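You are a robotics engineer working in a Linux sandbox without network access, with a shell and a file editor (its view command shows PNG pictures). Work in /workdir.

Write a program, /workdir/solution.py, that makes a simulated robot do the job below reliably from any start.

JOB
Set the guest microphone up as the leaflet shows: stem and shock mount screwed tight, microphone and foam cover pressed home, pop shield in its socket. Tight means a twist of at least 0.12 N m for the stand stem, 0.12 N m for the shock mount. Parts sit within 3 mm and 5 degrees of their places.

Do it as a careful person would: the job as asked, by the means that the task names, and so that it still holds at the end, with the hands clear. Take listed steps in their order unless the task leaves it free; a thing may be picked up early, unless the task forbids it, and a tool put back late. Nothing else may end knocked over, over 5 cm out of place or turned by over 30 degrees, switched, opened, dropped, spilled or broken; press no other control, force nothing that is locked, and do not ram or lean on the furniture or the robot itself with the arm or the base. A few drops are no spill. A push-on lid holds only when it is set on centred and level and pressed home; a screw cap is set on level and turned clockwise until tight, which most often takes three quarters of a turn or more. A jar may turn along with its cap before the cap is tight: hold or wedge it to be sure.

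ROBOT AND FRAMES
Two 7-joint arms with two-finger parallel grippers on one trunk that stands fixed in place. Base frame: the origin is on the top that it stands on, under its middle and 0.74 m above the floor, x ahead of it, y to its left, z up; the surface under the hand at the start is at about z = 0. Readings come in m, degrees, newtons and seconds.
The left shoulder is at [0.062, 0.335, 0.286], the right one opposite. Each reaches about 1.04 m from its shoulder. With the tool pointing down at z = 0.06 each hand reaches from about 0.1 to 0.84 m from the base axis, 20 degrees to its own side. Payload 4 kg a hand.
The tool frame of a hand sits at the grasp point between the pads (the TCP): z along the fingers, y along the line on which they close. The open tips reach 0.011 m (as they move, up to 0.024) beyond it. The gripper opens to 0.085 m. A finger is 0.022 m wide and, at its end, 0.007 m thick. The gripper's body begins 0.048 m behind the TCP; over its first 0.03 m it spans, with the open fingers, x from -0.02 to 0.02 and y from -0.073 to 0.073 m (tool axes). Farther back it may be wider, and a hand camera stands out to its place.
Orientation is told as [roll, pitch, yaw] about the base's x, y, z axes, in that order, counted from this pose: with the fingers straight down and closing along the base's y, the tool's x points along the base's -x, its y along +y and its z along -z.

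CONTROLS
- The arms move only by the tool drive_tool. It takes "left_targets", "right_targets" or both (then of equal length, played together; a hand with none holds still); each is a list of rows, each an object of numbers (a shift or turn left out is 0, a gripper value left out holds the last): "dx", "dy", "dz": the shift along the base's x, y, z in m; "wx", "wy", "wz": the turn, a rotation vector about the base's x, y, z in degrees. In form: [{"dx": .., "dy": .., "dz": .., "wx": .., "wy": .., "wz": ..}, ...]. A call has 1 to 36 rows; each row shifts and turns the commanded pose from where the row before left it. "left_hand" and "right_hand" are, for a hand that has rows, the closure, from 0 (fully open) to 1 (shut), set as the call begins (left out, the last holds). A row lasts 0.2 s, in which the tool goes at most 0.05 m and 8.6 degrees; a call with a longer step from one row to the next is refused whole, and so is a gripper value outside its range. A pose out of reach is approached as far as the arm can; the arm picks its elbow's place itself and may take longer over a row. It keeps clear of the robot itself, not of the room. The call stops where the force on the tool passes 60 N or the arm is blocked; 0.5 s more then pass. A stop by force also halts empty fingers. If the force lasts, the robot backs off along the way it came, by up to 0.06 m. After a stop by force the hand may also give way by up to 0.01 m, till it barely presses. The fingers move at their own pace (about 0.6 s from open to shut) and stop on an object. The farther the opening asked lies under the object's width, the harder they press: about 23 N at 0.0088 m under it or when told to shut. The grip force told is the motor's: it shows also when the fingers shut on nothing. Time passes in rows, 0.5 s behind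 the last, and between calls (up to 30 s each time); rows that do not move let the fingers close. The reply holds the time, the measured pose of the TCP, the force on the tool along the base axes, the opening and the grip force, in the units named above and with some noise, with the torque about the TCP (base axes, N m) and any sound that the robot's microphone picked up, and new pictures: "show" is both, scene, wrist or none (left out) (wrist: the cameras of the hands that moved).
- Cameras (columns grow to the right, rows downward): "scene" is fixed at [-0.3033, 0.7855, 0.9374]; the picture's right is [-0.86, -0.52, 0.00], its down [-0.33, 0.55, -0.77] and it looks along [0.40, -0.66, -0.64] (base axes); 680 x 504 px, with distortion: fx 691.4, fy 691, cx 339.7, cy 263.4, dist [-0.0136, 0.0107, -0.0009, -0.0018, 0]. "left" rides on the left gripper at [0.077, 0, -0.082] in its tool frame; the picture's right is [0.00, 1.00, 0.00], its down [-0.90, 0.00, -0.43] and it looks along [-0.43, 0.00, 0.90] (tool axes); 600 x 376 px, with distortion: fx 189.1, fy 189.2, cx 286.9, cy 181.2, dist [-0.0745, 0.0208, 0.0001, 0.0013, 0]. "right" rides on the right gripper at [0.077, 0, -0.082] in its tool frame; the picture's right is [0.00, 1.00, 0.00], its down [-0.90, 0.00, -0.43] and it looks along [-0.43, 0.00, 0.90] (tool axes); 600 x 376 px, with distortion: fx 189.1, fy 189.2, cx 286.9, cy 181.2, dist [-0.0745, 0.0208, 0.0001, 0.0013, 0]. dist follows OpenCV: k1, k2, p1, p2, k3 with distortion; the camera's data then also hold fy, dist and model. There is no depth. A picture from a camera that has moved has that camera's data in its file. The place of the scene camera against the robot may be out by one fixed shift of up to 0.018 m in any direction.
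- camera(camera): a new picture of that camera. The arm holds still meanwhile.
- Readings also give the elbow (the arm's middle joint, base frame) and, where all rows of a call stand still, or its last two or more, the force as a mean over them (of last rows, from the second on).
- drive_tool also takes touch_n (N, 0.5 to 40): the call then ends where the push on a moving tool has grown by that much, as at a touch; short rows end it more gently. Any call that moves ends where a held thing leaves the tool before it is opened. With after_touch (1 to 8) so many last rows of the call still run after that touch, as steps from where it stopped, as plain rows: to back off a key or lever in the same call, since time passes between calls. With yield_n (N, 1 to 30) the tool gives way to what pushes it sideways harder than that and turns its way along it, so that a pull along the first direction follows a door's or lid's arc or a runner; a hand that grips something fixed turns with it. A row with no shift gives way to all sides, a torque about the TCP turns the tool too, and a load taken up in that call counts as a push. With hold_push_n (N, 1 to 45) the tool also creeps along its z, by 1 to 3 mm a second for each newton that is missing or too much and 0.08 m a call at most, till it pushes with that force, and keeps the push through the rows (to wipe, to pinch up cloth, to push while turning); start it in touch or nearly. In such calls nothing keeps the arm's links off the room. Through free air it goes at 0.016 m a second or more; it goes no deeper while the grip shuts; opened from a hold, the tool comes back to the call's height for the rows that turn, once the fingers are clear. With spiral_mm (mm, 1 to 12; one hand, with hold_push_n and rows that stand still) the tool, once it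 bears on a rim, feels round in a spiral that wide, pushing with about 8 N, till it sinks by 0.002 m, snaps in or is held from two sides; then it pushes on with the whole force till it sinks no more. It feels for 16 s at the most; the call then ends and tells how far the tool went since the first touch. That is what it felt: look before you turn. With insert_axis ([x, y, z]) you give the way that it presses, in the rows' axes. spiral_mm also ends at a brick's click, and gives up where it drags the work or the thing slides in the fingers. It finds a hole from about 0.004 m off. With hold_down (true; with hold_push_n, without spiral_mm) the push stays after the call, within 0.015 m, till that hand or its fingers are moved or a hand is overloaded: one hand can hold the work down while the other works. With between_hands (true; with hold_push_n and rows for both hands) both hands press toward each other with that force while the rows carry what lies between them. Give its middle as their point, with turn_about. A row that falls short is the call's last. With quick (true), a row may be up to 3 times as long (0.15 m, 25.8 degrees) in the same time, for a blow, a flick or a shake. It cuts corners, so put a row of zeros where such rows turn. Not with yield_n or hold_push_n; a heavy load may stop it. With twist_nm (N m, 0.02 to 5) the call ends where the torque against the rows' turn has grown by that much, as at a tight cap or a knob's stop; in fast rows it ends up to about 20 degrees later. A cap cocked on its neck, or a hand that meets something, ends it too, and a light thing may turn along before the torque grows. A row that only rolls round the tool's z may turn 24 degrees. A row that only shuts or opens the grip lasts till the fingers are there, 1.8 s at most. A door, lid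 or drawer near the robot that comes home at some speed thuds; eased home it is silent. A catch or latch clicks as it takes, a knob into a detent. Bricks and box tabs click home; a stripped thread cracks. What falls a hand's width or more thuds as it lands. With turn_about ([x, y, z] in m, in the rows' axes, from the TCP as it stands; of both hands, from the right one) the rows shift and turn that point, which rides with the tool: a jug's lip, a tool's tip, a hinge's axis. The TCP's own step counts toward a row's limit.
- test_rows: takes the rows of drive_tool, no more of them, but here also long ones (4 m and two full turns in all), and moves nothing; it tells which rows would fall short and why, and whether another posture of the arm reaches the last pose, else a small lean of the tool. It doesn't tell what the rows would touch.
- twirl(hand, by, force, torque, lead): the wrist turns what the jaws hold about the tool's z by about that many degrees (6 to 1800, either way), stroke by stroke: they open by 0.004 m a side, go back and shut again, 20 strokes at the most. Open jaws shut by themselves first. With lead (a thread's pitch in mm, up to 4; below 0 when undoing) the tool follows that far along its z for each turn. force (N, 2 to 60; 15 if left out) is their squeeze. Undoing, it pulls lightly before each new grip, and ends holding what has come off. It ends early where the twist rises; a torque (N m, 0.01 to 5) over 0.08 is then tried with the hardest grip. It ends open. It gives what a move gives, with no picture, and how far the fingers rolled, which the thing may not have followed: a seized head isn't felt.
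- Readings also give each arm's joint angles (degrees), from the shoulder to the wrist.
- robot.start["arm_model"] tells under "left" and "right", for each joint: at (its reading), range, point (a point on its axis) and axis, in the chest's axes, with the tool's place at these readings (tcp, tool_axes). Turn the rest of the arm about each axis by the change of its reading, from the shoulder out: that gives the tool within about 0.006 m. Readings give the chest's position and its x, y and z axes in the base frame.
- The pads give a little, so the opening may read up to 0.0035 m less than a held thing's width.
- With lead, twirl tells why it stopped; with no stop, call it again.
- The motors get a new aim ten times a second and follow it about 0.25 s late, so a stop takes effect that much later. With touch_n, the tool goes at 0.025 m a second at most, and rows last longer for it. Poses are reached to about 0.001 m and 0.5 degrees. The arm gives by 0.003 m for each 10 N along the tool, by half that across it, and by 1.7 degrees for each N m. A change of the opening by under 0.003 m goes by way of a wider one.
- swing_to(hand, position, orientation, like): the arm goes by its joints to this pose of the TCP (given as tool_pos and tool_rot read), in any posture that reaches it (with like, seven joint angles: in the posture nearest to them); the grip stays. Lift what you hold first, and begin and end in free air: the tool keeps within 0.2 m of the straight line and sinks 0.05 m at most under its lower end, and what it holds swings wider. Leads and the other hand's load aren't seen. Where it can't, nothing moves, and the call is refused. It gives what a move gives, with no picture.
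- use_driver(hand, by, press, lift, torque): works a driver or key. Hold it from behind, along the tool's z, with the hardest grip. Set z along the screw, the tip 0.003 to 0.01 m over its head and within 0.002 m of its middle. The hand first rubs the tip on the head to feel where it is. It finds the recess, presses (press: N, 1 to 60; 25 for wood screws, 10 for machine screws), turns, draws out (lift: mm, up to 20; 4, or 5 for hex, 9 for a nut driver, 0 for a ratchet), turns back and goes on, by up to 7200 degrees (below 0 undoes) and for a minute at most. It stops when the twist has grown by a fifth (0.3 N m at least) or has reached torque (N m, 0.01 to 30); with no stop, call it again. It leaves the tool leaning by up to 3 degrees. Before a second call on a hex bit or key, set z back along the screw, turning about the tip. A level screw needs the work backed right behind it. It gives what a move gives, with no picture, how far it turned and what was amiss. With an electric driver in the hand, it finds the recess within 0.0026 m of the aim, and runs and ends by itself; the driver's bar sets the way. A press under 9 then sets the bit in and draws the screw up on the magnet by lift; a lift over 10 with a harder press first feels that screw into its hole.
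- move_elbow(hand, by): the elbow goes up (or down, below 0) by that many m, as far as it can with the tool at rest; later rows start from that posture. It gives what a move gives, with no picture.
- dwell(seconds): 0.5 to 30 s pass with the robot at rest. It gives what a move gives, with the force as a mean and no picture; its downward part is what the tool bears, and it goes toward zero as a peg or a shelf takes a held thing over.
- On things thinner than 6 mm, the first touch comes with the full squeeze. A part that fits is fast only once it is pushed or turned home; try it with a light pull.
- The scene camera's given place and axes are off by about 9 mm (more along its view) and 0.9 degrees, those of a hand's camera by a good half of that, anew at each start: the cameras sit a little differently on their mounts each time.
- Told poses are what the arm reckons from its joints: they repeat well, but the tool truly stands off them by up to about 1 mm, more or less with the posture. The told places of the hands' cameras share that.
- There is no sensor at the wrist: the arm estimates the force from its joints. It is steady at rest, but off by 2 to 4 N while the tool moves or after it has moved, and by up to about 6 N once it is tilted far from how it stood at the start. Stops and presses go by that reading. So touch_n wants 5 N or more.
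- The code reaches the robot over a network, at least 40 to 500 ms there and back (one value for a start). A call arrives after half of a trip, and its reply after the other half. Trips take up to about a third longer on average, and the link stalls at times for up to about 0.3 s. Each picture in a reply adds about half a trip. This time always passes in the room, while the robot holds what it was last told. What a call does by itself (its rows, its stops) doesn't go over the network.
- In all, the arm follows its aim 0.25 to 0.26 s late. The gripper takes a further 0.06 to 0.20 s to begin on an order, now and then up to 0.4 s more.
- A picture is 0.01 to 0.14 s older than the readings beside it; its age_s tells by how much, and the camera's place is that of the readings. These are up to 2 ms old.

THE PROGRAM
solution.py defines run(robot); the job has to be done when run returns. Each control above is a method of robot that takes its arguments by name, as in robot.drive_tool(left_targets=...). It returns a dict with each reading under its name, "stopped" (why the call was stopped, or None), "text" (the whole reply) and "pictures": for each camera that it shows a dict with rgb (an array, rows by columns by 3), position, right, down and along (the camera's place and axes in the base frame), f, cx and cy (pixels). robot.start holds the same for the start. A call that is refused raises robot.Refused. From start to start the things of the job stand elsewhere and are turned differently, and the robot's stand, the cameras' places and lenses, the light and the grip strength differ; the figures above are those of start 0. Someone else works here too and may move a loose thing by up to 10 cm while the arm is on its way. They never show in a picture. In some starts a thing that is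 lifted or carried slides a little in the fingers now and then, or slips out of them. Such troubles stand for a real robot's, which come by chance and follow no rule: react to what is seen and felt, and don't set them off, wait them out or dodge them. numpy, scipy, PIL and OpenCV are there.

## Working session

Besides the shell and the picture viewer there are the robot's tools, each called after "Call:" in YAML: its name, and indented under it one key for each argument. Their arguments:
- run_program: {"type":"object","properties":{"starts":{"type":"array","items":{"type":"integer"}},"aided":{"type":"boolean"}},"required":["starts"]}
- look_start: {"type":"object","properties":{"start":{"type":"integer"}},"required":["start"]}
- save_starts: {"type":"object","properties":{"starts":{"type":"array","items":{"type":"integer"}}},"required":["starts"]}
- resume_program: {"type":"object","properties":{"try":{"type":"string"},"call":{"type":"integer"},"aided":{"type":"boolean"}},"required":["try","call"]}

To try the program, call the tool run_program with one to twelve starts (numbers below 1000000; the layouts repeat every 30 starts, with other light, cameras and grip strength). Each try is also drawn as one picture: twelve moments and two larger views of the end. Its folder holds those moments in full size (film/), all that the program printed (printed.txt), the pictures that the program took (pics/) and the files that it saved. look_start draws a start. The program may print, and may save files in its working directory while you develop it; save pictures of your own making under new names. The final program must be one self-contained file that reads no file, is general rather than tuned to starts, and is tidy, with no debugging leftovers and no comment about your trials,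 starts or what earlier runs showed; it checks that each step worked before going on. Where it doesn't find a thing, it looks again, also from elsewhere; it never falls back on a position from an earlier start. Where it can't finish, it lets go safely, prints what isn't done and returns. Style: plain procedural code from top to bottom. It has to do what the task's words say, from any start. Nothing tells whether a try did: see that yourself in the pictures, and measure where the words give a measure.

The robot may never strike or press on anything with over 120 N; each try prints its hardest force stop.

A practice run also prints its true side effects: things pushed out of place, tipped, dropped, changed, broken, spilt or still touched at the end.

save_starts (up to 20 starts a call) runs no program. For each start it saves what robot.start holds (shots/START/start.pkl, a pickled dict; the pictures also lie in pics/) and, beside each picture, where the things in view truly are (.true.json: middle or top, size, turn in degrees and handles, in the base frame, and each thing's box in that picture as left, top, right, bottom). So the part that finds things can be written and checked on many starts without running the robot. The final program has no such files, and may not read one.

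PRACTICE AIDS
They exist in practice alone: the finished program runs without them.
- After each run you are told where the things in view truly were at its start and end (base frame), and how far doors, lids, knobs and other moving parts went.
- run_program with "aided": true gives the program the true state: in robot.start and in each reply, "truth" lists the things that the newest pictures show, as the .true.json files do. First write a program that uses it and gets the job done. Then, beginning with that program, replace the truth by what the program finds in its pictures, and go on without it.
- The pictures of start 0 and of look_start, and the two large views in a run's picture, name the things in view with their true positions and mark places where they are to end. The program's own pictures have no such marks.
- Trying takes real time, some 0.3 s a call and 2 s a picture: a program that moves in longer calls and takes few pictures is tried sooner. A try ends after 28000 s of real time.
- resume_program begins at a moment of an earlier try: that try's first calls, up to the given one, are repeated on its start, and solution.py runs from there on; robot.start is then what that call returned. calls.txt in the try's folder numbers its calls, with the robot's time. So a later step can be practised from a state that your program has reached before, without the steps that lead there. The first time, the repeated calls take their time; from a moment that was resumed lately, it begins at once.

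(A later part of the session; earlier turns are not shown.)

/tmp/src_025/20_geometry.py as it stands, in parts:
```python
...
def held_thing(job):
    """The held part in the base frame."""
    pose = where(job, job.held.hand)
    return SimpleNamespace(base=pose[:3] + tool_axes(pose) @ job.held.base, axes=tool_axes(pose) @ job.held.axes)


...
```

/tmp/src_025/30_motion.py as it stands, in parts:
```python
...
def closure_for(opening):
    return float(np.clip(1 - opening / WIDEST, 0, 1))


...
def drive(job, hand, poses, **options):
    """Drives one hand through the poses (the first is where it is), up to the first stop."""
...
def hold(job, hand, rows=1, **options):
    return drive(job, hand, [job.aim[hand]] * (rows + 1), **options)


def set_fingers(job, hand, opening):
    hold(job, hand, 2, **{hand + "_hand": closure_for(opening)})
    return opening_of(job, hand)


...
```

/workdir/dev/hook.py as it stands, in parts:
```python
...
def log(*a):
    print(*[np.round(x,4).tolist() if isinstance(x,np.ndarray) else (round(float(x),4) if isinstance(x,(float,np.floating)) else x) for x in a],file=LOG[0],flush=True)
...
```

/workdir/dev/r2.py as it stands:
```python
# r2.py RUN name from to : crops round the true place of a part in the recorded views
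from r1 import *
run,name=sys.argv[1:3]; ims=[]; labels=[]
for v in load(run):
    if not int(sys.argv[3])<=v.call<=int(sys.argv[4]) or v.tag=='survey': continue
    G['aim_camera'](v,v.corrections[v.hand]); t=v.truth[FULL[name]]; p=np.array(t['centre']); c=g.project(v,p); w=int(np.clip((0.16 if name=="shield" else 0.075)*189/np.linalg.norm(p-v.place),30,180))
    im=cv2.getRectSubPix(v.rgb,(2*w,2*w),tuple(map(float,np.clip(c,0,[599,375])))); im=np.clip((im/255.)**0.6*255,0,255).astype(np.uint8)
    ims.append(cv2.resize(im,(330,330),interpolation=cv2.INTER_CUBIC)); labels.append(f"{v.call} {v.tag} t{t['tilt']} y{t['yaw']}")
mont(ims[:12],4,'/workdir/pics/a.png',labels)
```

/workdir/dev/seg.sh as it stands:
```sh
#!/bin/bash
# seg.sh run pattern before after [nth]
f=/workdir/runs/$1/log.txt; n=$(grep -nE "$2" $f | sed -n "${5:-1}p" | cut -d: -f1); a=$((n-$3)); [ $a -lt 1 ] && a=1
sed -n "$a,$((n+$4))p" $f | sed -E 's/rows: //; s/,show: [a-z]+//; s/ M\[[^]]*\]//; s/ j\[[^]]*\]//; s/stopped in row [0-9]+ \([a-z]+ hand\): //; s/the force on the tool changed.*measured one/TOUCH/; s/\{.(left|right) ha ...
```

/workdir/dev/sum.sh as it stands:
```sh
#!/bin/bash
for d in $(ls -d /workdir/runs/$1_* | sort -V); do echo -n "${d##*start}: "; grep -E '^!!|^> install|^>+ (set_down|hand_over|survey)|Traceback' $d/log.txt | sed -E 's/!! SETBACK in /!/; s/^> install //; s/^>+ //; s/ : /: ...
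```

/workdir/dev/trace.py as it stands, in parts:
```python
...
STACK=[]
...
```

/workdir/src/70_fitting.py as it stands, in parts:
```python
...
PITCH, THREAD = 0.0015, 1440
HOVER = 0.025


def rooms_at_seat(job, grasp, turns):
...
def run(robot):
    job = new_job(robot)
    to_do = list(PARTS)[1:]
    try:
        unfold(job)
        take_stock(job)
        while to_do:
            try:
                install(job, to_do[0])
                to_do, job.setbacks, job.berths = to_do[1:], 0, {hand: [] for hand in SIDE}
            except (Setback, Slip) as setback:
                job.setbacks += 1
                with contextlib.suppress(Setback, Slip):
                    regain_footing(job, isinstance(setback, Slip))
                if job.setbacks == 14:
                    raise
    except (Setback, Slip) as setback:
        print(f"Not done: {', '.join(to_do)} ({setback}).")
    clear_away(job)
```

```bash
cd /workdir && python - <<'EOF'
def sub(f,a,b):
    s=open(f).read(); assert s.count(a)==1,(f,a,s.count(a)); open(f,'w').write(s.replace(a,b))
sub('src/70_fitting.py','HOVER = 0.025\n','HOVER = 0.025\nMOST_SETBACKS = 14\n')
sub('src/70_fitting.py','job.setbacks == 14','job.setbacks == MOST_SETBACKS')
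EOF
cat > dev/drop.py <<'EOF'
# ---- dev: lets each part fall once on its first carry
MOST_SETBACKS=7
DROPPED=set(); _follow=follow; RNG=[]
def follow(job,hand,poses):
    h=job.held
    if h and h.hand==hand and h.name not in DROPPED and STACK[-1]=='travel' and len(poses)>5:
        if not RNG: RNG.append(np.random.default_rng(int(1e4*sum(map(abs,job.robot.start['left_tool_pos'])))+int(1e5*abs(job.things['foot'].base[0]))))
        DROPPED.add(h.name); k=int(RNG[0].uniform(0.15,0.75)*len(poses))+1
        _follow(job,hand,poses[:k+1]); log('!! TEST DROP',h.name,np.round(held_thing(job).base,3))
        drive(job,hand,poses[k:k+4],**{hand+'_hand':closure_for(h.width+0.014)}); hold(job,hand,2); set_fingers(job,hand,0)
        log('!! TEST DROP did not fall'); poses=[job.aim[hand]]+poses[k+4:]
    return _follow(job,hand,poses)
EOF
python dev/build.py final && python dev/lint.py | grep -v 'unused local'; dev/par.sh fake.py 0 5 9 15 23 26 | cut -c1-200; python dev/build.py dev trace.py drop.py
```

```text
2072 lines
unused globals ['run']
long lines 13
0 t586 cpu4 t:stemR0 t:mountR0 t:micL15 t:foamL15 t:shieldR0
9 t739 cpu4 t:stemL15 t:mountL30 t:micR0 t:foamR0 t:shieldL30
23 t600 cpu3 t:stemR0 t:mountL45 t:micL0 t:foamR0 t:shieldR0
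5 t564 cpu5 t:stemR45 t:mountR15 t:micR30 t:foamR0 t:shieldR0
15 t709 cpu3 t:stemL15 t:mountL15 t:micL15 t:foamR15 t:shieldL0
26 t658 cpu7 t:stemR15 s t:stemR45 t:mountR15 s t:mountR45 t:micR0 t:foamL15 t:shieldR0
2184 lines
```

Call:
run_program:
  starts: [30,31,32,33,34,35,36,37,38,39,40,41]
  aided: true

```text
start 30: the program ran to its end; ended at 1760 s after 624 calls; force stops 0; side effects: gm mount on the floor; gm stem was dropped, not set down; gm mount was dropped, not set down; picture: runs/026_start30/film.png
truly, at the start (base frame, m): stand foot middle [0.327, -0.141, 0.019], turned 57.0 degrees; pop shield middle [0.314, -0.43, 0.128], turned -93.0 degrees; stand stem middle [0.224, 0.343, 0.036], turned 118.0 degrees; shock mount middle [0.329, 0.303, 0.024], turned 122.0 degrees; guest microphone middle [0.169, -0.279, 0.058], turned -89.0 degrees; foam cover middle [0.199, -0.363, 0.027], turned -90.0 degrees; microphone leaflet middle [0.555, 0.009, 0.133], turned -89.0 degrees; parts block middle [0.316, -0.38, 0.019], turned -93.0 degrees; peg board middle [0.187, 0.246, 0.011], turned -92.0 degrees
truly, at the end (base frame, m): stand foot middle [0.326, -0.141, 0.019], turned 57.0 degrees; pop shield middle [0.314, -0.43, 0.128], turned -93.0 degrees; stand stem middle [0.324, -0.143, 0.062], turned 104.0 degrees; shock mount middle [-0.114, 1.819, -0.712], turned 26.0 degrees; guest microphone middle [0.169, -0.279, 0.058], turned -89.0 degrees; foam cover middle [0.199, -0.363, 0.027], turned -90.0 degrees; peg board middle [0.187, 0.246, 0.011], turned -92.0 degrees
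Not done: mount, mic, foam, shield (the mount was not found).

start 31: the program ran to its end; ended at 580 s after 188 calls; force stops 0; side effects: none; picture: runs/026_start31/film.png
truly, at the start (base frame, m): stand foot middle [0.295, -0.279, 0.019], turned -173.0 degrees; pop shield middle [0.099, -0.544, 0.128], turned -82.0 degrees; stand stem middle [0.088, 0.16, 0.036], turned -109.0 degrees; shock mount middle [0.186, -0.021, 0.024], turned 146.0 degrees; guest microphone middle [0.154, -0.27, 0.058], turned -174.0 degrees; foam cover middle [0.357, -0.487, 0.027], turned -172.0 degrees; microphone leaflet middle [0.542, -0.189, 0.133], turned -85.0 degrees
truly, at the end (base frame, m): stand foot middle [0.295, -0.279, 0.019], turned -173.0 degrees; pop shield middle [0.099, -0.544, 0.128], turned -82.0 degrees; stand stem middle [0.265, -0.015, 0.012], turned -152.0 degrees; shock mount middle [0.186, -0.021, 0.024], turned 146.0 degrees; guest microphone middle [0.154, -0.27, 0.058], turned -174.0 degrees; foam cover middle [0.357, -0.487, 0.027], turned -172.0 degrees
Not done: stem, mount, mic, foam, shield (the fingers met something on the way to the stem).

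start 32: the program ran to its end; ended at 656 s after 231 calls; force stops 0; side effects: none; picture: runs/026_start32/film.png
truly, at the start (base frame, m): stand foot middle [0.285, -0.18, 0.019], turned -71.0 degrees; pop shield middle [0.321, -0.438, 0.128], turned -81.0 degrees; stand stem middle [0.252, 0.001, 0.048], turned -20.0 degrees; shock mount middle [0.356, 0.163, 0.024], turned 140.0 degrees; guest microphone middle [0.337, -0.529, 0.058], turned 18.0 degrees; foam cover middle [0.355, -0.032, 0.027], turned 4.0 degrees; microphone leaflet middle [0.539, -0.101, 0.133], turned -86.0 degrees; peg board middle [0.213, 0.065, 0.011], turned -55.0 degrees; parts block middle [0.313, -0.388, 0.019], turned -81.0 degrees
truly, at the end (base frame, m): stand foot middle [0.285, -0.18, 0.019], turned -71.0 degrees; pop shield middle [0.321, -0.438, 0.128], turned -81.0 degrees; stand stem middle [0.284, -0.178, 0.062], turned -35.0 degrees; shock mount middle [0.356, 0.003, 0.028], turned -89.0 degrees; guest microphone middle [0.337, -0.529, 0.058], turned 18.0 degrees; foam cover middle [0.349, -0.056, 0.027], turned 14.0 degrees; parts block middle [0.313, -0.388, 0.019], turned -81.0 degrees
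Not done: mount, mic, foam, shield (no way to do it within reach).

start 33: the program ran to its end; ended at 804 s after 284 calls; force stops 0; side effects: none; picture: runs/026_start33/film.png
truly, at the start (base frame, m): stand foot middle [0.28, -0.031, 0.019], turned -61.0 degrees; pop shield middle [0.21, -0.423, 0.128], turned -95.0 degrees; stand stem middle [0.191, 0.128, 0.036], turned -149.0 degrees; shock mount middle [0.24, 0.209, 0.024], turned -66.0 degrees; guest microphone middle [0.117, -0.239, 0.058], turned -7.0 degrees; foam cover middle [0.124, -0.109, 0.027], turned -92.0 degrees; microphone leaflet middle [0.53, -0.033, 0.133], turned -83.0 degrees; peg board middle [0.305, 0.179, 0.011], turned -120.0 degrees; parts block middle [0.214, -0.373, 0.019], turned -95.0 degrees
truly, at the end (base frame, m): stand foot middle [0.28, -0.031, 0.019], turned -61.0 degrees; pop shield middle [0.21, -0.423, 0.128], turned -95.0 degrees; stand stem middle [0.116, 0.142, 0.012], turned 30.0 degrees; shock mount middle [0.215, 0.27, 0.024], turned -66.0 degrees; guest microphone middle [0.117, -0.239, 0.058], turned -7.0 degrees; foam cover middle [0.124, -0.109, 0.027], turned -92.0 degrees; peg board middle [0.305, 0.179, 0.011], turned -120.0 degrees
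Not done: stem, mount, mic, foam, shield (the fingers met something on the way to the stem).

start 34: the program ran to its end; ended at 1981 s after 824 calls; force stops 0; side effects: gm mount was dropped, not set down; gm mic was dropped, not set down; picture: runs/026_start34/film.png
truly, at the start (base frame, m): stand foot middle [0.26, -0.27, 0.019], turned -139.0 degrees; pop shield middle [0.164, -0.533, 0.128], turned -65.0 degrees; stand stem middle [0.215, -0.025, 0.036], turned -67.0 degrees; shock mount middle [0.202, 0.271, 0.024], turned 22.0 degrees; guest microphone middle [0.299, -0.501, 0.058], turned -179.0 degrees; foam cover middle [0.139, -0.094, 0.027], turned -175.0 degrees; microphone leaflet middle [0.552, -0.12, 0.133], turned -83.0 degrees; peg board middle [0.195, 0.14, 0.011], turned -90.0 degrees; parts block middle [0.143, -0.488, 0.019], turned -65.0 degrees
truly, at the end (base frame, m): stand foot middle [0.261, -0.27, 0.019], turned -151.0 degrees; pop shield middle [0.209, -0.299, 0.127], turned 29.0 degrees; stand stem middle [0.263, -0.269, 0.062], turned 66.0 degrees; shock mount middle [0.263, -0.269, 0.11], turned 4.0 degrees; guest microphone middle [0.263, -0.269, 0.164], turned -13.0 degrees; foam cover middle [0.263, -0.269, 0.209], turned 170.0 degrees; peg board middle [0.195, 0.14, 0.011], turned -90.0 degrees

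start 35: the program ran to its end; ended at 1092 s after 419 calls; force stops 0; side effects: gm mount was dropped, not set down; gm stem was dropped, not set down; picture: runs/026_start35/film.png
truly, at the start (base frame, m): stand foot middle [0.281, 0.173, 0.019], turned -6.0 degrees; pop shield middle [0.325, -0.326, 0.128], turned -103.0 degrees; stand stem middle [0.332, 0.282, 0.012], turned -171.0 degrees; shock mount middle [0.2, 0.428, 0.024], turned 91.0 degrees; guest microphone middle [0.223, -0.369, 0.058], turned 94.0 degrees; foam cover middle [0.154, 0.013, 0.027], turned 20.0 degrees; microphone leaflet middle [0.531, 0.207, 0.133], turned -98.0 degrees; peg board middle [0.267, 0.403, 0.011], turned -82.0 degrees; parts block middle [0.337, -0.277, 0.019], turned -103.0 degrees
truly, at the end (base frame, m): stand foot middle [0.276, 0.169, 0.019], turned -5.0 degrees; pop shield middle [0.325, -0.326, 0.128], turned -103.0 degrees; stand stem middle [0.274, 0.17, 0.062], turned 90.0 degrees; shock mount middle [0.086, 0.0, 0.024], turned -169.0 degrees; guest microphone middle [0.223, -0.369, 0.058], turned 94.0 degrees; foam cover middle [0.135, -0.041, 0.027], turned 47.0 degrees; parts block middle [0.337, -0.277, 0.019], turned -103.0 degrees
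Not done: mount, mic, foam, shield (the mount is no longer where it was).

start 36: the program ran to its end; ended at 599 s after 289 calls; force stops 0; side effects: gm stem is still touched; picture: runs/026_start36/film.png
truly, at the start (base frame, m): stand foot middle [0.342, -0.027, 0.019], turned -4.0 degrees; pop shield middle [0.183, -0.197, 0.128], turned -77.0 degrees; stand stem middle [0.191, 0.229, 0.036], turned 162.0 degrees; shock mount middle [0.242, 0.361, 0.024], turned -110.0 degrees; guest microphone middle [0.148, -0.327, 0.019], turned -176.0 degrees; foam cover middle [0.196, 0.001, 0.027], turned -101.0 degrees; microphone leaflet middle [0.576, 0.091, 0.133], turned -78.0 degrees; parts block middle [0.172, -0.148, 0.019], turned -77.0 degrees
truly, at the end (base frame, m): stand foot middle [0.402, -0.009, 0.019], turned -6.0 degrees; pop shield middle [0.183, -0.197, 0.128], turned -77.0 degrees; stand stem middle [0.397, 0.001, 0.074], turned 15.0 degrees; shock mount middle [0.242, 0.361, 0.024], turned -110.0 degrees; guest microphone middle [0.148, -0.327, 0.019], turned -176.0 degrees; foam cover middle [0.196, 0.001, 0.027], turned -101.0 degrees; microphone leaflet middle [0.576, 0.091, 0.133], turned -78.0 degrees; parts block middle [0.172, -0.148, 0.019], turned -77.0 degrees; peg board middle [0.169, 0.377, 0.011], turned -83.0 degrees
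Not done: stem, mount, mic, foam, shield (no free way for the right hand).

start 37: the program ran to its end; ended at 1347 s after 503 calls; force stops 0; side effects: none; picture: runs/026_start37/film.png
truly, at the start (base frame, m): stand foot middle [0.167, 0.06, 0.019], turned 176.0 degrees; pop shield middle [0.28, -0.316, 0.128], turned -118.0 degrees; stand stem middle [0.208, 0.489, 0.036], turned 160.0 degrees; shock mount middle [0.294, 0.19, 0.024], turned 64.0 degrees; guest microphone middle [0.088, -0.201, 0.058], turned -97.0 degrees; foam cover middle [0.251, -0.07, 0.027], turned -14.0 degrees; microphone leaflet middle [0.499, 0.073, 0.133], turned -90.0 degrees; frame rail middle [0.25, 0.84, 0.011], turned 1.0 degrees; parts block middle [0.304, -0.272, 0.019], turned -118.0 degrees; frame rail middle [0.255, 0.895, 0.011], turned -1.0 degrees; peg board middle [0.195, 0.34, 0.011], turned -90.0 degrees
truly, at the end (base frame, m): stand foot middle [0.166, 0.06, 0.019], turned 172.0 degrees; pop shield middle [0.107, 0.068, 0.127], turned -8.0 degrees; stand stem middle [0.169, 0.059, 0.062], turned 66.0 degrees; shock mount middle [0.169, 0.059, 0.11], turned 175.0 degrees; guest microphone middle [0.169, 0.059, 0.164], turned -158.0 degrees; foam cover middle [0.168, 0.059, 0.209], turned 90.0 degrees; peg board middle [0.195, 0.34, 0.011], turned -90.0 degrees

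start 38: the program ran to its end; ended at 1670 s after 717 calls; force stops 0; side effects: gm stem was dropped, not set down; gm mic was dropped, not set down; picture: runs/026_start38/film.png
truly, at the start (base frame, m): stand foot middle [0.331, -0.028, 0.019], turned -178.0 degrees; pop shield middle [0.243, -0.425, 0.128], turned -72.0 degrees; stand stem middle [0.05, 0.073, 0.036], turned 56.0 degrees; shock mount middle [0.202, -0.018, 0.024], turned 65.0 degrees; guest microphone middle [0.16, -0.24, 0.058], turned 8.0 degrees; foam cover middle [0.276, -0.176, 0.027], turned -92.0 degrees; microphone leaflet middle [0.581, -0.021, 0.133], turned -98.0 degrees; parts block middle [0.227, -0.377, 0.019], turned -72.0 degrees; peg board middle [0.135, 0.144, 0.011], turned -115.0 degrees
truly, at the end (base frame, m): stand foot middle [0.331, -0.029, 0.019], turned 176.0 degrees; pop shield middle [0.272, -0.024, 0.127], turned 176.0 degrees; stand stem middle [0.334, -0.029, 0.062], turned -71.0 degrees; shock mount middle [0.334, -0.029, 0.11], turned 52.0 degrees; guest microphone middle [0.334, -0.029, 0.164], turned -151.0 degrees; foam cover middle [0.334, -0.029, 0.209], turned -115.0 degrees; peg board middle [0.135, 0.144, 0.011], turned -114.0 degrees

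start 39: the program ran to its end; ended at 243 s after 74 calls; force stops 0; side effects: none; picture: runs/026_start39/film.png
truly, at the start (base frame, m): stand foot middle [0.06, 0.161, 0.019], turned 115.0 degrees; pop shield middle [0.169, -0.234, 0.128], turned -81.0 degrees; stand stem middle [0.171, 0.544, 0.036], turned 99.0 degrees; shock mount middle [0.102, 0.493, 0.024], turned 23.0 degrees; guest microphone middle [0.149, -0.026, 0.058], turned 15.0 degrees; foam cover middle [0.221, -0.031, 0.027], turned -105.0 degrees; microphone leaflet middle [0.488, 0.006, 0.133], turned -105.0 degrees; frame rail middle [0.251, 0.94, 0.011], turned 1.0 degrees; frame rail middle [0.255, 0.995, 0.011], turned -1.0 degrees; teal block middle [0.246, 1.06, 0.038], turned -92.0 degrees; parts block middle [0.161, -0.185, 0.019], turned -81.0 degrees; brown block middle [0.318, 1.08, 0.05], turned -87.0 degrees
truly, at the end (base frame, m): stand foot middle [-0.002, 0.133, 0.019], turned 116.0 degrees; pop shield middle [0.169, -0.234, 0.128], turned -81.0 degrees; stand stem middle [0.171, 0.544, 0.036], turned 99.0 degrees; shock mount middle [0.102, 0.493, 0.024], turned 23.0 degrees; guest microphone middle [0.149, -0.026, 0.058], turned 15.0 degrees; foam cover middle [0.221, -0.031, 0.027], turned -105.0 degrees; parts block middle [0.161, -0.185, 0.019], turned -81.0 degrees; peg board middle [0.195, 0.44, 0.011], turned -90.0 degrees
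Not done: stem, mount, mic, foam, shield (the left hand cannot rise).

start 40: the program ran to its end; ended at 1958 s after 790 calls; force stops 0; side effects: none; picture: runs/026_start40/film.png
truly, at the start (base frame, m): stand foot middle [0.363, 0.152, 0.019], turned 105.0 degrees; stand stem middle [0.322, 0.341, 0.036], turned 90.0 degrees; shock mount middle [0.216, 0.125, 0.024], turned 129.0 degrees; guest microphone middle [0.321, -0.035, 0.058], turned -20.0 degrees; microphone leaflet middle [0.603, 0.052, 0.133], turned -84.0 degrees; peg board middle [0.244, 0.39, 0.011], turned -90.0 degrees; parts block middle [0.139, -0.113, 0.019], turned -104.0 degrees
truly, at the end (base frame, m): stand foot middle [0.362, 0.146, 0.019], turned 98.0 degrees; pop shield middle [0.353, 0.205, 0.127], turned -82.0 degrees; stand stem middle [0.362, 0.144, 0.062], turned 52.0 degrees; shock mount middle [0.362, 0.144, 0.11], turned 135.0 degrees; guest microphone middle [0.362, 0.144, 0.164], turned -4.0 degrees; foam cover middle [0.362, 0.144, 0.209], turned 45.0 degrees; peg board middle [0.245, 0.39, 0.011], turned -90.0 degrees

start 41: the program ran to its end; ended at 332 s after 112 calls; force stops 0; side effects: none; picture: runs/026_start41/film.png
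truly, at the start (base frame, m): stand foot middle [0.21, 0.117, 0.019], turned -101.0 degrees; pop shield middle [0.276, -0.287, 0.128], turned -124.0 degrees; stand stem middle [0.177, 0.231, 0.036], turned -152.0 degrees; shock mount middle [0.328, 0.303, 0.024], turned 51.0 degrees; guest microphone middle [0.419, -0.134, 0.019], turned 143.0 degrees; foam cover middle [0.219, -0.067, 0.027], turned -5.0 degrees; microphone leaflet middle [0.541, 0.083, 0.133], turned -80.0 degrees; parts block middle [0.304, -0.246, 0.019], turned -124.0 degrees; peg board middle [0.196, 0.338, 0.011], turned -77.0 degrees
truly, at the end (base frame, m): stand foot middle [0.21, 0.117, 0.019], turned -101.0 degrees; pop shield middle [0.276, -0.287, 0.128], turned -124.0 degrees; stand stem middle [0.177, 0.231, 0.036], turned -152.0 degrees; shock mount middle [0.328, 0.303, 0.024], turned 51.0 degrees; guest microphone middle [0.419, -0.13, 0.019], turned 144.0 degrees; foam cover middle [0.219, -0.067, 0.027], turned -5.0 degrees; peg board middle [0.196, 0.338, 0.011], turned -77.0 degrees
Not done: stem, mount, mic, foam, shield (no way to do it within reach).
```

```bash
cd /workdir; W=900 dev/sum.sh 026
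```

```text
30: survey; stem; !! TEST DROP stem [0.317, -0.071, 0.091]; !travel right:stem slipped; stem; !travel right:stem slipped; stem; mount; !! TEST DROP mount [0.326, -0.087, 0.137]; !travel right:mount slipped; mount; survey; !locate mount:mount was not found; mount; survey; !locate mount:mount was not found; mount; survey; !locate mount:mount was not found; mount; survey; !locate mount:mount was not found; mount; survey; !locate mount:mount was not found; mount; survey; !locate mount:mount was not found
31: survey; stem; !! TEST DROP stem [0.228, 0.059, 0.093]; !travel right:stem slipped; stem; !take stem:fingers met something on way to stem; stem; !take stem:fingers met something on way to stem; stem; !take stem:fingers met something on way to stem; stem; !take stem:fingers met something on way to stem; stem; !take stem:fingers met something on way to stem; stem; !take stem:fingers met something on way to stem
32: survey; stem; !! TEST DROP stem [0.252, -0.067, 0.09]; !travel left:stem slipped; stem; mount; !! TEST DROP mount [0.429, 0.198, 0.137]; !travel left:mount slipped; mount; !take mount:fingers met something on way to mount; mount; !take mount:no way to do it within reach; mount; !take mount:fingers met something on way to mount; mount; !take mount:no way to do it within reach; mount; !take mount:no way to do it within reach; mount; !take mount:no way to do it within reach
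33: survey; stem; !! TEST DROP stem [0.235, -0.018, 0.09]; !travel right:stem slipped; stem; !take stem:fingers met something on way to stem; stem; set_down; !take stem:fingers met something on way to stem; stem; !take stem:fingers met something on way to stem; stem; !take stem:fingers met something on way to stem; stem; !take stem:fingers met something on way to stem; stem; !take stem:fingers met something on way to stem
34: survey; stem; !! TEST DROP stem [0.227, -0.098, 0.088]; !travel left:stem slipped; stem; set_down; mount; !! TEST DROP mount [0.171, -0.179, 0.217]; !travel right:mount slipped; mount; !feel_in:mount did not go in; mount; !feel_in:mount has moved in fingers; mount; set_down; mic; !! TEST DROP mic [0.299, -0.49, 0.187]; !travel right:mic slipped; mic; survey; foam; !! TEST DROP foam [0.154, -0.115, 0.118]; !travel left:foam slipped; foam; shield; !! TEST DROP shield [0.188, -0.511, 0.103]; !travel right:shield slipped; shield; hand_over; !line_up:socket does not show; shield; !line_up:socket does not show; shield; set_down; !set_down:no way to do it within reach; shield; !line_up:socket does not show; shield
35: survey; stem; !! TEST DROP stem [0.211, 0.181, 0.139]; !travel right:stem slipped; stem; set_down; !travel right:stem slipped; stem; !travel right:stem slipped; stem; !feel_in:stem has moved in fingers; stem; !feel_in:stem has moved in fingers; stem; mount; !! TEST DROP mount [0.241, 0.106, 0.169]; !travel right:mount slipped; mount; survey; !take mount:mount is no longer where it was; mount; !take mount:mount is no longer where it was; mount; !take mount:mount is no longer where it was; mount; !take mount:mount is no longer where it was; mount; !take mount:mount is no longer where it was; mount; !take mount:mount is no longer where it was
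36: survey; stem; !travel right:stem slipped; stem; !take stem:fingers met something on way to stem; stem; !travel left:no free way for left hand; !take stem:fingers met something on way to stem; stem; !take stem:fingers met something on way to stem; stem; !travel left:no free way for left hand; !take stem:fingers met something on way to stem; stem; !travel left:no free way for left hand; !line_up:right arm did not get through: out of reach; !regain_footing:right arm did not get through: out of reach; stem; !travel right:no free way for right hand x4; !regain_footing:right arm did not get through: out of reach; set_down; !travel right:no free way for right hand
37: survey; stem; !! TEST DROP stem [0.251, 0.435, 0.09]; !travel left:stem slipped; stem; mount; !! TEST DROP mount [0.222, 0.146, 0.107]; !travel left:mount slipped; mount; set_down; mic; !! TEST DROP mic [0.091, -0.061, 0.179]; !travel left:mic slipped; mic; foam; !! TEST DROP foam [0.199, -0.035, 0.178]; !travel right:foam slipped; foam; shield; !! TEST DROP shield [0.296, -0.238, 0.285]; !travel right:shield slipped; shield; hand_over
38: survey; stem; !! TEST DROP stem [0.176, 0.024, 0.189]; !travel left:stem slipped; stem; !take stem:fingers met something on way to stem; stem; !feel_in:stem did not go in; stem; set_down; mount; !! TEST DROP mount [0.233, 0.014, 0.112]; !travel left:mount slipped; mount; set_down; mic; !! TEST DROP mic [0.261, 0.002, 0.202]; !travel left:mic slipped; mic; set_down; foam; !! TEST DROP foam [0.277, -0.175, 0.287]; !travel left:foam slipped; foam; survey; set_down x2; shield; !! TEST DROP shield [0.4, -0.161, 0.142]; !travel right:shield slipped; shield; !take shield:no way to do it within reach; shield; hand_over
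39: survey; !travel left:left hand cannot rise x4; stem; !travel left:left hand cannot rise x4; survey; !travel left:left hand cannot rise x4; stem; !travel left:left hand cannot rise x4; survey; !travel left:left hand cannot rise x4; stem; !travel left:left hand cannot rise x4; survey; !travel left:left hand cannot rise x4; stem; !travel left:left hand cannot rise x4; survey; !travel left:left hand cannot rise x3; stem; !travel left:left hand cannot rise x4; survey; !travel left:left hand cannot rise x4; stem; !travel left:left hand cannot rise x4; survey; !travel left:left hand cannot rise x4; stem; !travel left:left hand cannot rise x4; survey; !travel left:left hand cannot rise
40: survey; stem; !! TEST DROP stem [0.317, 0.248, 0.092]; !travel left:stem slipped; stem; mount; !! TEST DROP mount [0.288, 0.102, 0.115]; !travel right:mount slipped; mount; set_down; !line_up:mount could not be lined up; mount; !feel_in:mount has moved in fingers; mount; set_down; mic; !! TEST DROP mic [0.324, 0.021, 0.104]; !travel right:mic slipped; mic; foam; !! TEST DROP foam [0.246, 0.115, 0.185]; !travel right:foam slipped; foam; survey; !line_up:foam could not be lined up; foam; !line_up:foam could not be lined up; foam; set_down; shield; !! TEST DROP shield [0.475, 0.108, 0.122]; !travel left:shield slipped; shield; survey; !take shield:no way to do it within reach; shield; hand_over
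41: survey; stem; set_down; !set_down:no way to do it within reach; stem; set_down; !set_down:no way to do it within reach; stem; set_down; !set_down:no way to do it within reach; stem; set_down; !set_down:no way to do it within reach; stem; set_down; !set_down:no way to do it within reach; stem; set_down; !set_down:no way to do it within reach; stem; set_down; !set_down:no way to do it within reach; set_down; !set_down:no way to do it within reach
```

```bash
cd /workdir && cat dev/seg.sh | tail -1 | cut -c230-; dev/seg.sh 026_start41 'guess_place stem' 6 1 | cut -c1-200; dev/seg.sh 026_start41 'install stem' 0 22 | cut -c1-200; cd dev; python r2.py 026_start41 mic 0 112
```

```text
 reach.*/SHORT/; s/-?\b0\.0([],])/0\1/g; s/\b0\.([0-9])/.\1/g; s/ cpu[0-9.]+//; s/ q-1.00//' | cut -c1-${W:-200}
  = fit_camera ([.0054, -.002, .0063, .0038, -.001, .002], .98)
  = guess_place foot mid[.2075,.1176,.019] z0.0000 y-102.0 t0.0 TRUE [.21,.117,.019] y-101.0 t0 z0.0
  = guess_place foam mid[.216,-.068,.027] z0.0000 y0.0 t0.0 TRUE [.219,-.067,.027] y-5.0 t0 z0.0
  = guess_place shield mid[.276,-.288,.128] z0.0130 y54.0 t0.0 TRUE [.276,-.287,.128] y-124.0 t0 z0.013
  = guess_place mount mid[.328,.304,.024] z0.0000 y0.0 t0.0 TRUE [.328,.303,.024] y51.0 t0 z0.0
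  = guess_place mic mid[.424,-.132,.0188] z0.0188 y52.2 t90.0 TRUE [.419,-.134,.019] y143.0 t90 z-.007
  = guess_place stem mid[.408,-.136,.0115] z0.0115 y62.5 t90.0 TRUE [.177,.231,.036] y-152.0 t0 z0.0
>> calibrate right
> install stem
>> fetch stem
>>> locate stem
90 [276.9] drive l {(20,[.1268,-.2365,-.0215,0,0,90.0])} -> p[.3818,-.0896,.0642] r[.2,0,119.6] F[.9,.4,-2.7] o0.0853  
91 [277.6] drive l {(1,[0,0,0,0,0,0])} -> p[.3816,-.0894,.0637] r[.1,.1,119.5] F[.6,.1,-2.7] o0.0853  
  = recognise stem mid[.4022,-.1561,.0256] z0.0367 y55.1 t108.0 q0.56 TRUE [.177,.231,.036] y-152.0 t0 z0.0
>>> take stem
92 [282.6] drive l {(2,[0,0,0,0,0,0]),left_hand: .546} -> p[.3817,-.0894,.0638] r[.1,.1,119.5] F[.9,.1,-3.2] o0.0389  
94 [287.5] drive l {(21,[.0195,-.0684,.0217,-2.8,1.5,-65.3])} -> p[.4022,-.1588,.0856] r[1.3,2.9,54.2] F[2.1,.7,-1.2] o0.0389  
95 [288.3] drive l {(1,[0,0,0,0,0,0])} -> p[.402,-.1581,.0859] r[1.3,2.9,54.3] F[2.1,.3,-1.5] o0.0389  
96 [289.3] drive l {(1,[0,0,0,0,0,-.1])} -> p[.402,-.1581,.0858] r[1.3,2.9,54.3] F[2.0,.3,-1.5] o0.0389  
97 [291.9] drive l {(10,[-.0025,-.0014,-.0489,0,0,0]),touch_n: 9} -> p[.3983,-.1586,.0367] r[1.3,2.9,54.3] F[1.8,.6,-1.2] o0.0389  
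98 [293.1] drive l {(2,[0,0,0,0,0,0]),left_hand: 1.0} -> p[.3991,-.16,.0371] r[1.3,2.9,54.3] F[.9,.1,0] o0.0256  
99 [294.9] drive l {(6,[0,0,.045,0,0,0])} -> p[.3988,-.1594,.0821] r[1.3,3.0,54.3] F[.4,.9,-3.5] o0.0256  
  = take stem held stem base[.0299,0,.0015] axis[-.965,0,.262] mid[.4011,-.1558,.071] z0.0822 y54.7 t108.2 TRUE [.177,.231,.036] y-152.0 t0 z0.0
>>> set_down
100 [295.7] drive l {(1,[0,0,0,0,0,0])} -> p[.3989,-.1594,.0816] r[1.3,3.0,54.3] F[.4,.7,-3.2] o0.0256  
  = fit_held held stem base[.0272,.0005,-.0204] axis[-.96,0,.28] mid[.4033,-.1528,.0915] z0.1034 y54.7 t109.2 TRUE [.177,.231,.036] y-152.0 t0 z0.0
!! SETBACK in set_down : no way to do it within reach
> regain_footing
> install stem
>> fetch stem
>>> set_down
```

View /workdir/pics/a.png

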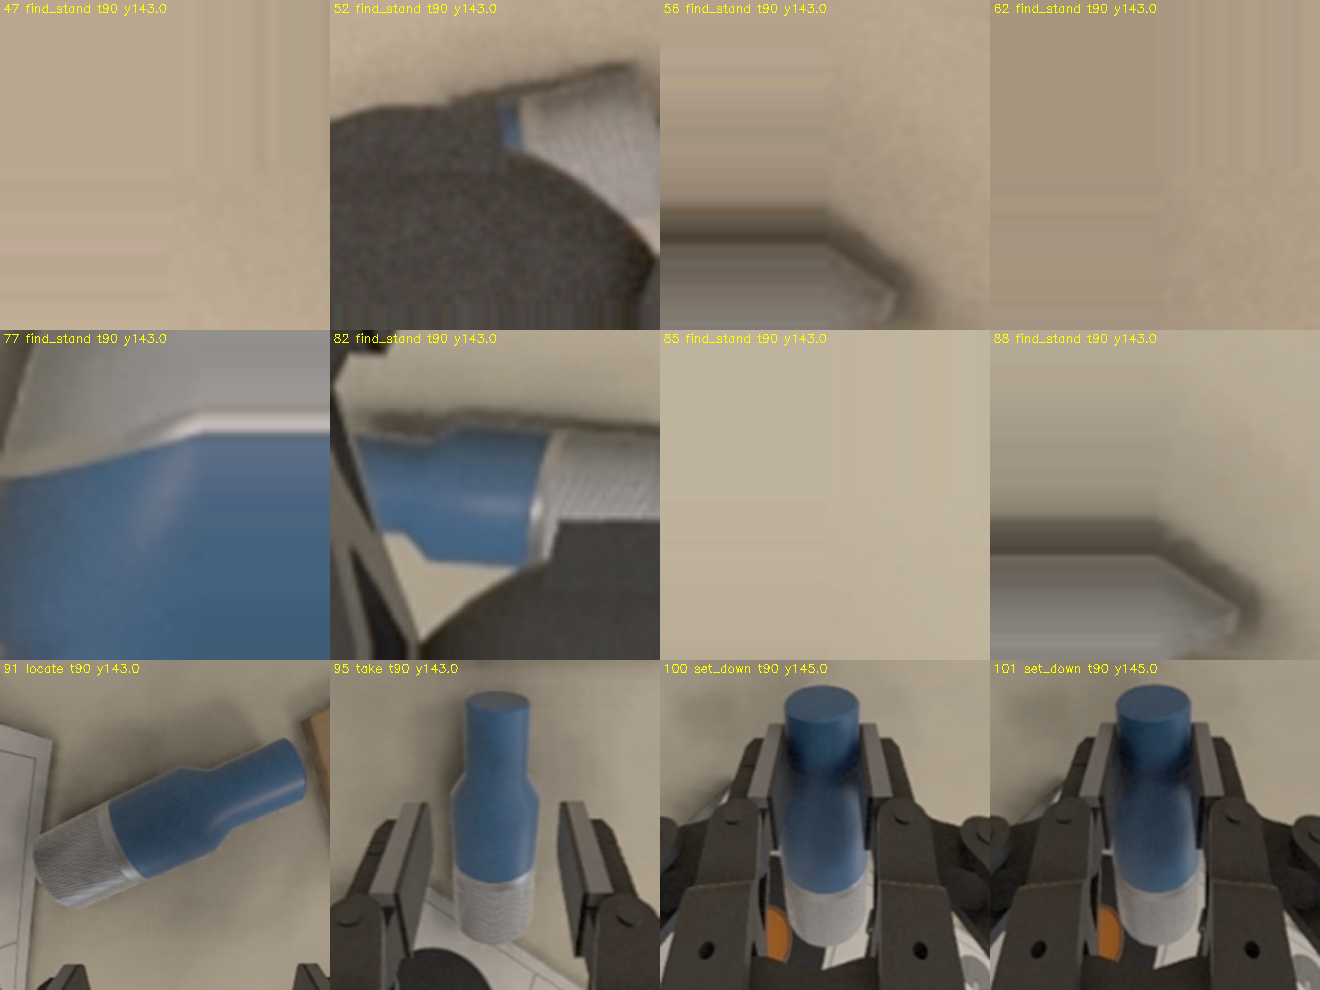

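```bash
cd /workdir && for s in 31 33 36 38; do echo == $s; W=190 dev/seg.sh 026_start$s 'fingers met' 9 0 1 | grep -v 'test_rows\|>>>'| sed -n '1,2p;6,8p'; done; echo; W=190 dev/seg.sh 026_start31 'fingers met' 9 0 3
```

```text
== 31
116 [373.0] drive r {(2,[0,0,0,0,0,0]),right_hand: .546} -> p[.2172,.005,.119] r[.2,.4,179.8] F[1.6,1.1,-.6] o0.0388  
118 [381.6] drive r {(36,[.0811,-.0713,-.0418,48.7,-17.4,105.2])} -> p[.2986,-.0661,.0765] r[-28.6,57.0,-91.6] F[-2.7,-1.8,1.2] o0.0388  
122 [390.2] drive r {(1,[0,-.0011,0,0,0,-.1])} -> p[.299,-.067,.0489] r[-28.2,56.8,-91.3] F[-1.5,-2.4,-1.7] o0.0388  
123 [393.8] drive r {(12,[-.0256,.042,-.0272,0,0,0]),touch_n: 9} -> p[.2758,-.0291,.0255] r[-27.8,57.1,-91.0] F[-.7,-.3,1.1] o0.0388 the force on the tool changed by as much as was asked; th
124 [395.3] drive r {(2,[.0225,-.0382,.0223,-.3,.2,.1])} -> p[.2984,-.0677,.0468] r[-28.8,56.5,-92.1] F[-4.8,-.4,-.5] o0.0388  
== 33
120 [336.6] drive r {(1,[0,0,0,0,0,0])} -> p[.1725,-.0832,.1048] r[0,-.2,-119.7] F[2.8,.7,.8] o0.0387  
  = recognise stem mid[.1849,-.0412,.0115] z0.0115 y-174.0 t90.0 q0.57 TRUE [.188,-.04,.016] y-57.0 t101 z-.006
125 [347.4] drive r {(5,[-.0051,.0206,-.0039,-24.4,-6.8,0])} -> p[.1717,-.0222,.055] r[24.9,4.2,-173.1] F[2.0,-.2,-.6] o0.0387  
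126 [349.8] drive r {(8,[.0041,-.0146,-.032,0,0,0]),touch_n: 9} -> p[.1744,-.0324,.0314] r[24.8,4.1,-173.1] F[2.4,-1.9,-.2] o0.0387 the force on the tool changed by as much as was asked; the
127 [350.7] drive r {(1,[-.0035,.0109,.0258,-.2,-.1,.1])} -> p[.1708,-.0218,.0567] r[25.1,4.4,-173.0] F[1.3,-1.0,.1] o0.0387  
== 36
126 [362.1] drive l {(2,[0,0,0,0,0,0]),left_hand: .0} -> p[.1782,.275,.4197] r[.1,-.3,65.0] F[-.2,-1.0,-.7] o0.0851  
127 [363.5] drive l {(2,[0,0,0,0,0,0]),left_hand: .546} -> p[.1782,.275,.4196] r[.1,-.3,65.0] F[.3,-.8,-.6] o0.0388  
132 [384.2] drive l {(1,[0,0,0,0,0,0])} -> p[.0636,.1494,.048] r[28.6,57.3,-136.7] F[-3.3,-1.9,-.8] o0.0388  
133 [385.6] drive l {(1,[.0021,-.0016,0,0,0,2.8])} -> p[.0658,.1479,.0484] r[28.4,57.2,-134.2] F[-.6,-2.0,-1.7] o0.0388  
134 [388.5] drive l {(12,[.048,.011,-.0272,0,0,0]),touch_n: 9} -> p[.1033,.1563,.0263] r[28.3,57.2,-134.3] F[-1.4,-3.8,-1.7] o0.0388 the force on the tool changed by as much as was asked; th
== 38
  = recognise stem mid[.2956,.1397,.0115] z0.0115 y30.4 t90.0 q0.54 TRUE [.295,.141,.012] y-62.0 t90 z-.004
110 [298.7] drive l {(2,[0,0,0,0,0,0]),left_hand: .546} -> p[.2491,.1662,.1044] r[-.1,.1,150.2] F[.2,-2.0,-.8] o0.0388  
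115 [310.2] drive l {(1,[.0002,-.0021,0,0,0,-2.7])} -> p[.3513,.1595,.0462] r[29.0,56.8,52.7] F[-1.4,-.7,.5] o0.0388  
116 [313.1] drive l {(12,[-.0465,-.0161,-.0272,0,0,0]),touch_n: 9} -> p[.316,.1474,.0263] r[28.9,56.9,52.7] F[1.0,-2.5,3.3] o0.0388 the force on the tool changed by as much as was asked; the
117 [314.1] drive l {(2,[.0357,.0117,.0215,-.1,-.4,-.3])} -> p[.3528,.1596,.0468] r[27.9,56.8,51.5] F[.1,-1.3,-.7] o0.0388  

138 [430.1] drive r {(1,[0,0,0,0,0,0])} -> p[.2385,-.0628,.1052] r[0,.1,-120.3] F[-.4,.8,-.1] o0.0388  
  = recognise stem mid[.2647,-.0164,.0115] z0.0115 y-61.8 t90.0 q0.74 TRUE [.265,-.015,.012] y-152.0 t90 z-.003
>>> take stem
139 [433.3] drive r {(2,[0,0,0,0,0,0]),right_hand: .546} -> p[.2385,-.0628,.1052] r[0,.1,-120.3] F[-.3,.8,-.1] o0.0388  
141 [440.8] drive r {(30,[.0627,-.0061,-.065,57.0,13.3,50.4])} -> p[.3013,-.0689,.04] r[-29.0,56.6,-86.8] F[-.5,-1.3,-.7] o0.0388  
142 [441.9] drive r {(1,[0,0,0,0,0,0])} -> p[.3012,-.0688,.0398] r[-28.8,56.5,-86.6] F[-.3,-1.1,-.8] o0.0388  
143 [443.5] drive r {(1,[-.0005,-.0004,-.0033,.1,.6,-.2])} -> p[.3008,-.0693,.0363] r[-29.4,56.9,-87.2] F[-.5,-1.8,-.1] o0.0388  
144 [446.1] drive r {(9,[-.0227,.0305,-.0206,0,0,0]),touch_n: 9} -> p[.2878,-.05,.0258] r[-29.4,56.9,-87.4] F[-2.7,-1.8,2.5] o0.0388 the force on the tool changed by as much as was asked; th
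145 [447.2] drive r {(1,[.0132,-.0184,.0124,0,-.1,.2])} -> p[.2998,-.0696,.0364] r[-29.4,56.7,-87.4] F[-1.7,0,-1.9] o0.0388  
!! SETBACK in take stem : the fingers met something on the way to the stem
```

```bash
cd /workdir && W=230 dev/seg.sh 026_start39 'cannot rise' 14 3 1; echo; W=230 dev/seg.sh 026_start36 'SETBACK in line_up' 12 12 1
```

```text
62 [204.3] drive r {(30,[.1799,-.4066,.337,0,0,25.0])} -> p[.179,-.2744,.4163] r[.5,0,-65.1] F[-.6,-.2,-.6] o0.085  
63 [206.2] move_ r {by: .4} -> p[.1792,-.2739,.416] r[.3,-.3,-65.1] F[.4,0,-1.2] o0.085  SHORT
64 [207.9] drive r {(2,[0,0,0,0,0,0]),right_hand: 1.0} -> p[.1786,-.2734,.416] r[.3,-.3,-65.1] F[.5,0,-2.1] o0.0  
65 [210.2] swing r {position: [.178,-.275,.42],orientation: [0,0,-65.0],like: [25.0,-25.034,0,103.56,0,101.474,90.0]} -> p[.1778,-.2755,.4202] r[.2,.1,-65.1] F[-.6,1.9,-.1] o0.0  
66 [217.7] swing r {position: [-.024,-.43,.42],orientation: [0,0,140.0],like: [-130.0,-25.034,0,103.56,0,101.474,90.0]} -> p[-.0235,-.4295,.4206] r[.1,-.1,140.0] F[.3,.5,.3] o0.0  
67 [219.5] swing r {position: [-.138,-.528,.42],orientation: [0,0,135.0],like: [-135.0,-4.548,0,90.109,0,94.439,90.0]} -> p[-.1377,-.5281,.4196] r[-.2,-.1,134.8] F[-.4,-.6,.6] o0.0  
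68 [221.3] swing l {position: [-.024,.43,.42],orientation: [0,0,-140.0],like: [-130.0,-25.034,0,103.56,0,101.474,90.0]} -> p[-.0233,.4288,.4203] r[-.1,0,-140.1] F[-1.7,-1.3,1.8] o0.0  
69 [228.8] swing l {position: [.178,.275,.42],orientation: [0,0,65.0],like: [25.0,-25.034,0,103.56,0,101.474,90.0]} -> p[.1776,.2752,.4199] r[0,-.1,65.0] F[-.7,-.8,-.8] o0.0  
70 [230.5] drive l {(2,[0,0,0,0,0,0]),left_hand: .0} -> p[.1775,.2752,.4198] r[0,-.1,65.0] F[-1.1,-1.4,-.9] o0.085  
72 [238.3] drive l {(34,[-.2317,-.1435,-.2469,-3.1,-3.6,115.0])} -> p[-.0543,.1318,.1728] r[-.1,.4,-179.8] F[.4,.2,-.5] o0.085  
73 [241.6] move_ l {by: .4} -> p[-.0543,.1316,.1729] r[0,.2,-179.8] F[-3.4,-.8,1.6] o0.085  SHORT
74 [242.5] drive l {(1,[0,0,0,0,0,0])} -> p[-.0542,.1317,.1728] r[0,.2,-179.9] F[-2.5,-1.8,1.1] o0.085  
  = stand_in True mid[-.0027,.134,.019] z0.0000 y115.8 t0.0 q0.97 TRUE [-.002,.133,.019] y116.0 t0 z0.0
  = fit_camera ([-.0069, -.0021, -.0008, .0043, .0026, -.0005], .97)
!! SETBACK in travel left : the left hand cannot rise
!! SETBACK in travel left : the left hand cannot rise
!! SETBACK in travel left : the left hand cannot rise
!! SETBACK in travel left : the left hand cannot rise

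197 [570.5] drive r {(1,[0,0,0,0,0,0])} -> p[.4403,-.0049,.1124] r[.3,-44.5,3.8] F[.3,1.4,.2] o0.0224  
  = stand_in True mid[.4004,-.0093,.019] z0.0000 y-5.8 t0.0 q0.87 TRUE [.402,-.009,.019] y-6.0 t0 z0.0
  = fit_held held stem base[.0225,-.001,.0407] axis[-.705,0,-.71] mid[.453,-.005,.1036] z0.0676 y4.2 t0.4 TRUE [.454,-.004,.091] y15.0 t180 z0.055
199 [572.4] drive r {(3,[-.0548,-.0033,-.0056,0,0,0])} -> p[.3856,-.009,.1069] r[.3,-44.5,3.8] F[.3,2.5,.9] o0.0224  
200 [573.7] move_ r {by: .4} -> p[.3853,-.0082,.1066] r[.3,-44.5,3.8] F[.5,2.2,1.1] o0.0224  SHORT
201 [574.6] drive r {(1,[0,0,0,0,0,0])} -> p[.3853,-.0082,.1065] r[.3,-44.5,3.8] F[.4,2.2,1.1] o0.0224  
  = stand_in True mid[.4004,-.0094,.019] z0.0000 y-5.8 t0.0 q0.96 TRUE [.402,-.009,.019] y-6.0 t0 z0.0
202 [575.6] drive r {(1,[-.0004,.0065,0,0,0,0])} -> p[.3851,-.0047,.107] r[.2,-44.6,3.8] F[.5,1.1,1.5] o0.0224  
203 [578.7] drive r {(30,[0,0,-.035,0,0,0]),touch_n: 6} -> p[.3845,-.0037,.0951] r[.3,-44.5,3.8] F[-.2,2.6,3.0] o0.0224 the force on the tool changed by as much as was asked; the commanded pose now lies on the row's line, as far a
204 [579.5] drive r {(1,[0,0,.004,0,0,0])} -> p[.3848,-.0041,.099] r[.3,-44.5,3.8] F[.3,2.2,1.0] o0.0224  
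  = feel_depth -.0123 held stem base[.0311,-.001,.0494] axis[-.705,0,-.71] mid[.3975,-.0042,.0779] z0.0419 y4.2 t0.4 TRUE [.398,-.003,.078] y15.0 t180 z0.042
205 [580.3] drive r {(3,[0,0,.025,0,0,0])} -> p[.3849,-.004,.0989] r[.3,-44.5,3.8] F[.2,2.4,1.1] o0.0224  SHORT
!! SETBACK in line_up : the right arm did not get through: out of reach
> regain_footing
206 [581.2] drive r {(3,[0,0,.02,0,0,0])} -> p[.3849,-.004,.0989] r[.3,-44.5,3.8] F[.2,2.3,1.1] o0.0224  SHORT
!! SETBACK in regain_footing : the right arm did not get through: out of reach
> install stem
>> fetch stem
>> line_up
207 test_rows right {'rows': (4, [.0522, -.0153, .0261, -.2, -.3, -20.0])} right hand would fall short: row 1, 2, 3, 4 (row 1: the arm would meet the robot's body; short by .016 m and 5.0 degrees; another posture of the arm reache
208 test_rows right {'rows': (7, [.0522, -.0153, .0261, -.2, -.3, -20.0])} right hand would fall short: row 1, 2, 3, 4, 5, 6 (row 1: the arm would meet the robot's body; short by .025 m and .0 degrees; another posture of the arm r
209 test_rows right {'rows': (11, [.0522, -.0153, .0261, -.2, -.3, -20.0])} right hand would fall short: row 1, 2, 3, 4, 5, 6, 7, 8 (row 1: the arm would meet the robot's body; short by .025 m and .0 degrees; another posture of th
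210 test_rows right {'rows': (12, [-.0256, -.0109, .3125, -.4, 5.5, 0])} right hand would fall short: row 1, 2, 3, 4, 5, 6, 7, 8, 9, 10, 11, 12 (row 1: the arm would meet the robot's body; short by .026 m and .0 degrees; another p
211 test_rows right {'rows': (12, [-.0256, -.0109, .3125, -.4, 5.5, 0])} right hand would fall short: row 1, 2, 3, 4, 5, 6, 7, 8, 9, 10, 11, 12 (row 1: the arm would meet the robot's body; short by .025 m and .0 degrees; another p
212 test_rows right {'rows': (12, [-.0256, -.0109, .3125, -.4, 5.5, 0])} right hand would fall short: row 1, 2, 3, 4, 5, 6, 7, 8, 9, 10, 11, 12 (row 1: the arm would meet the robot's body; short by .025 m and .0 degrees; another p
```

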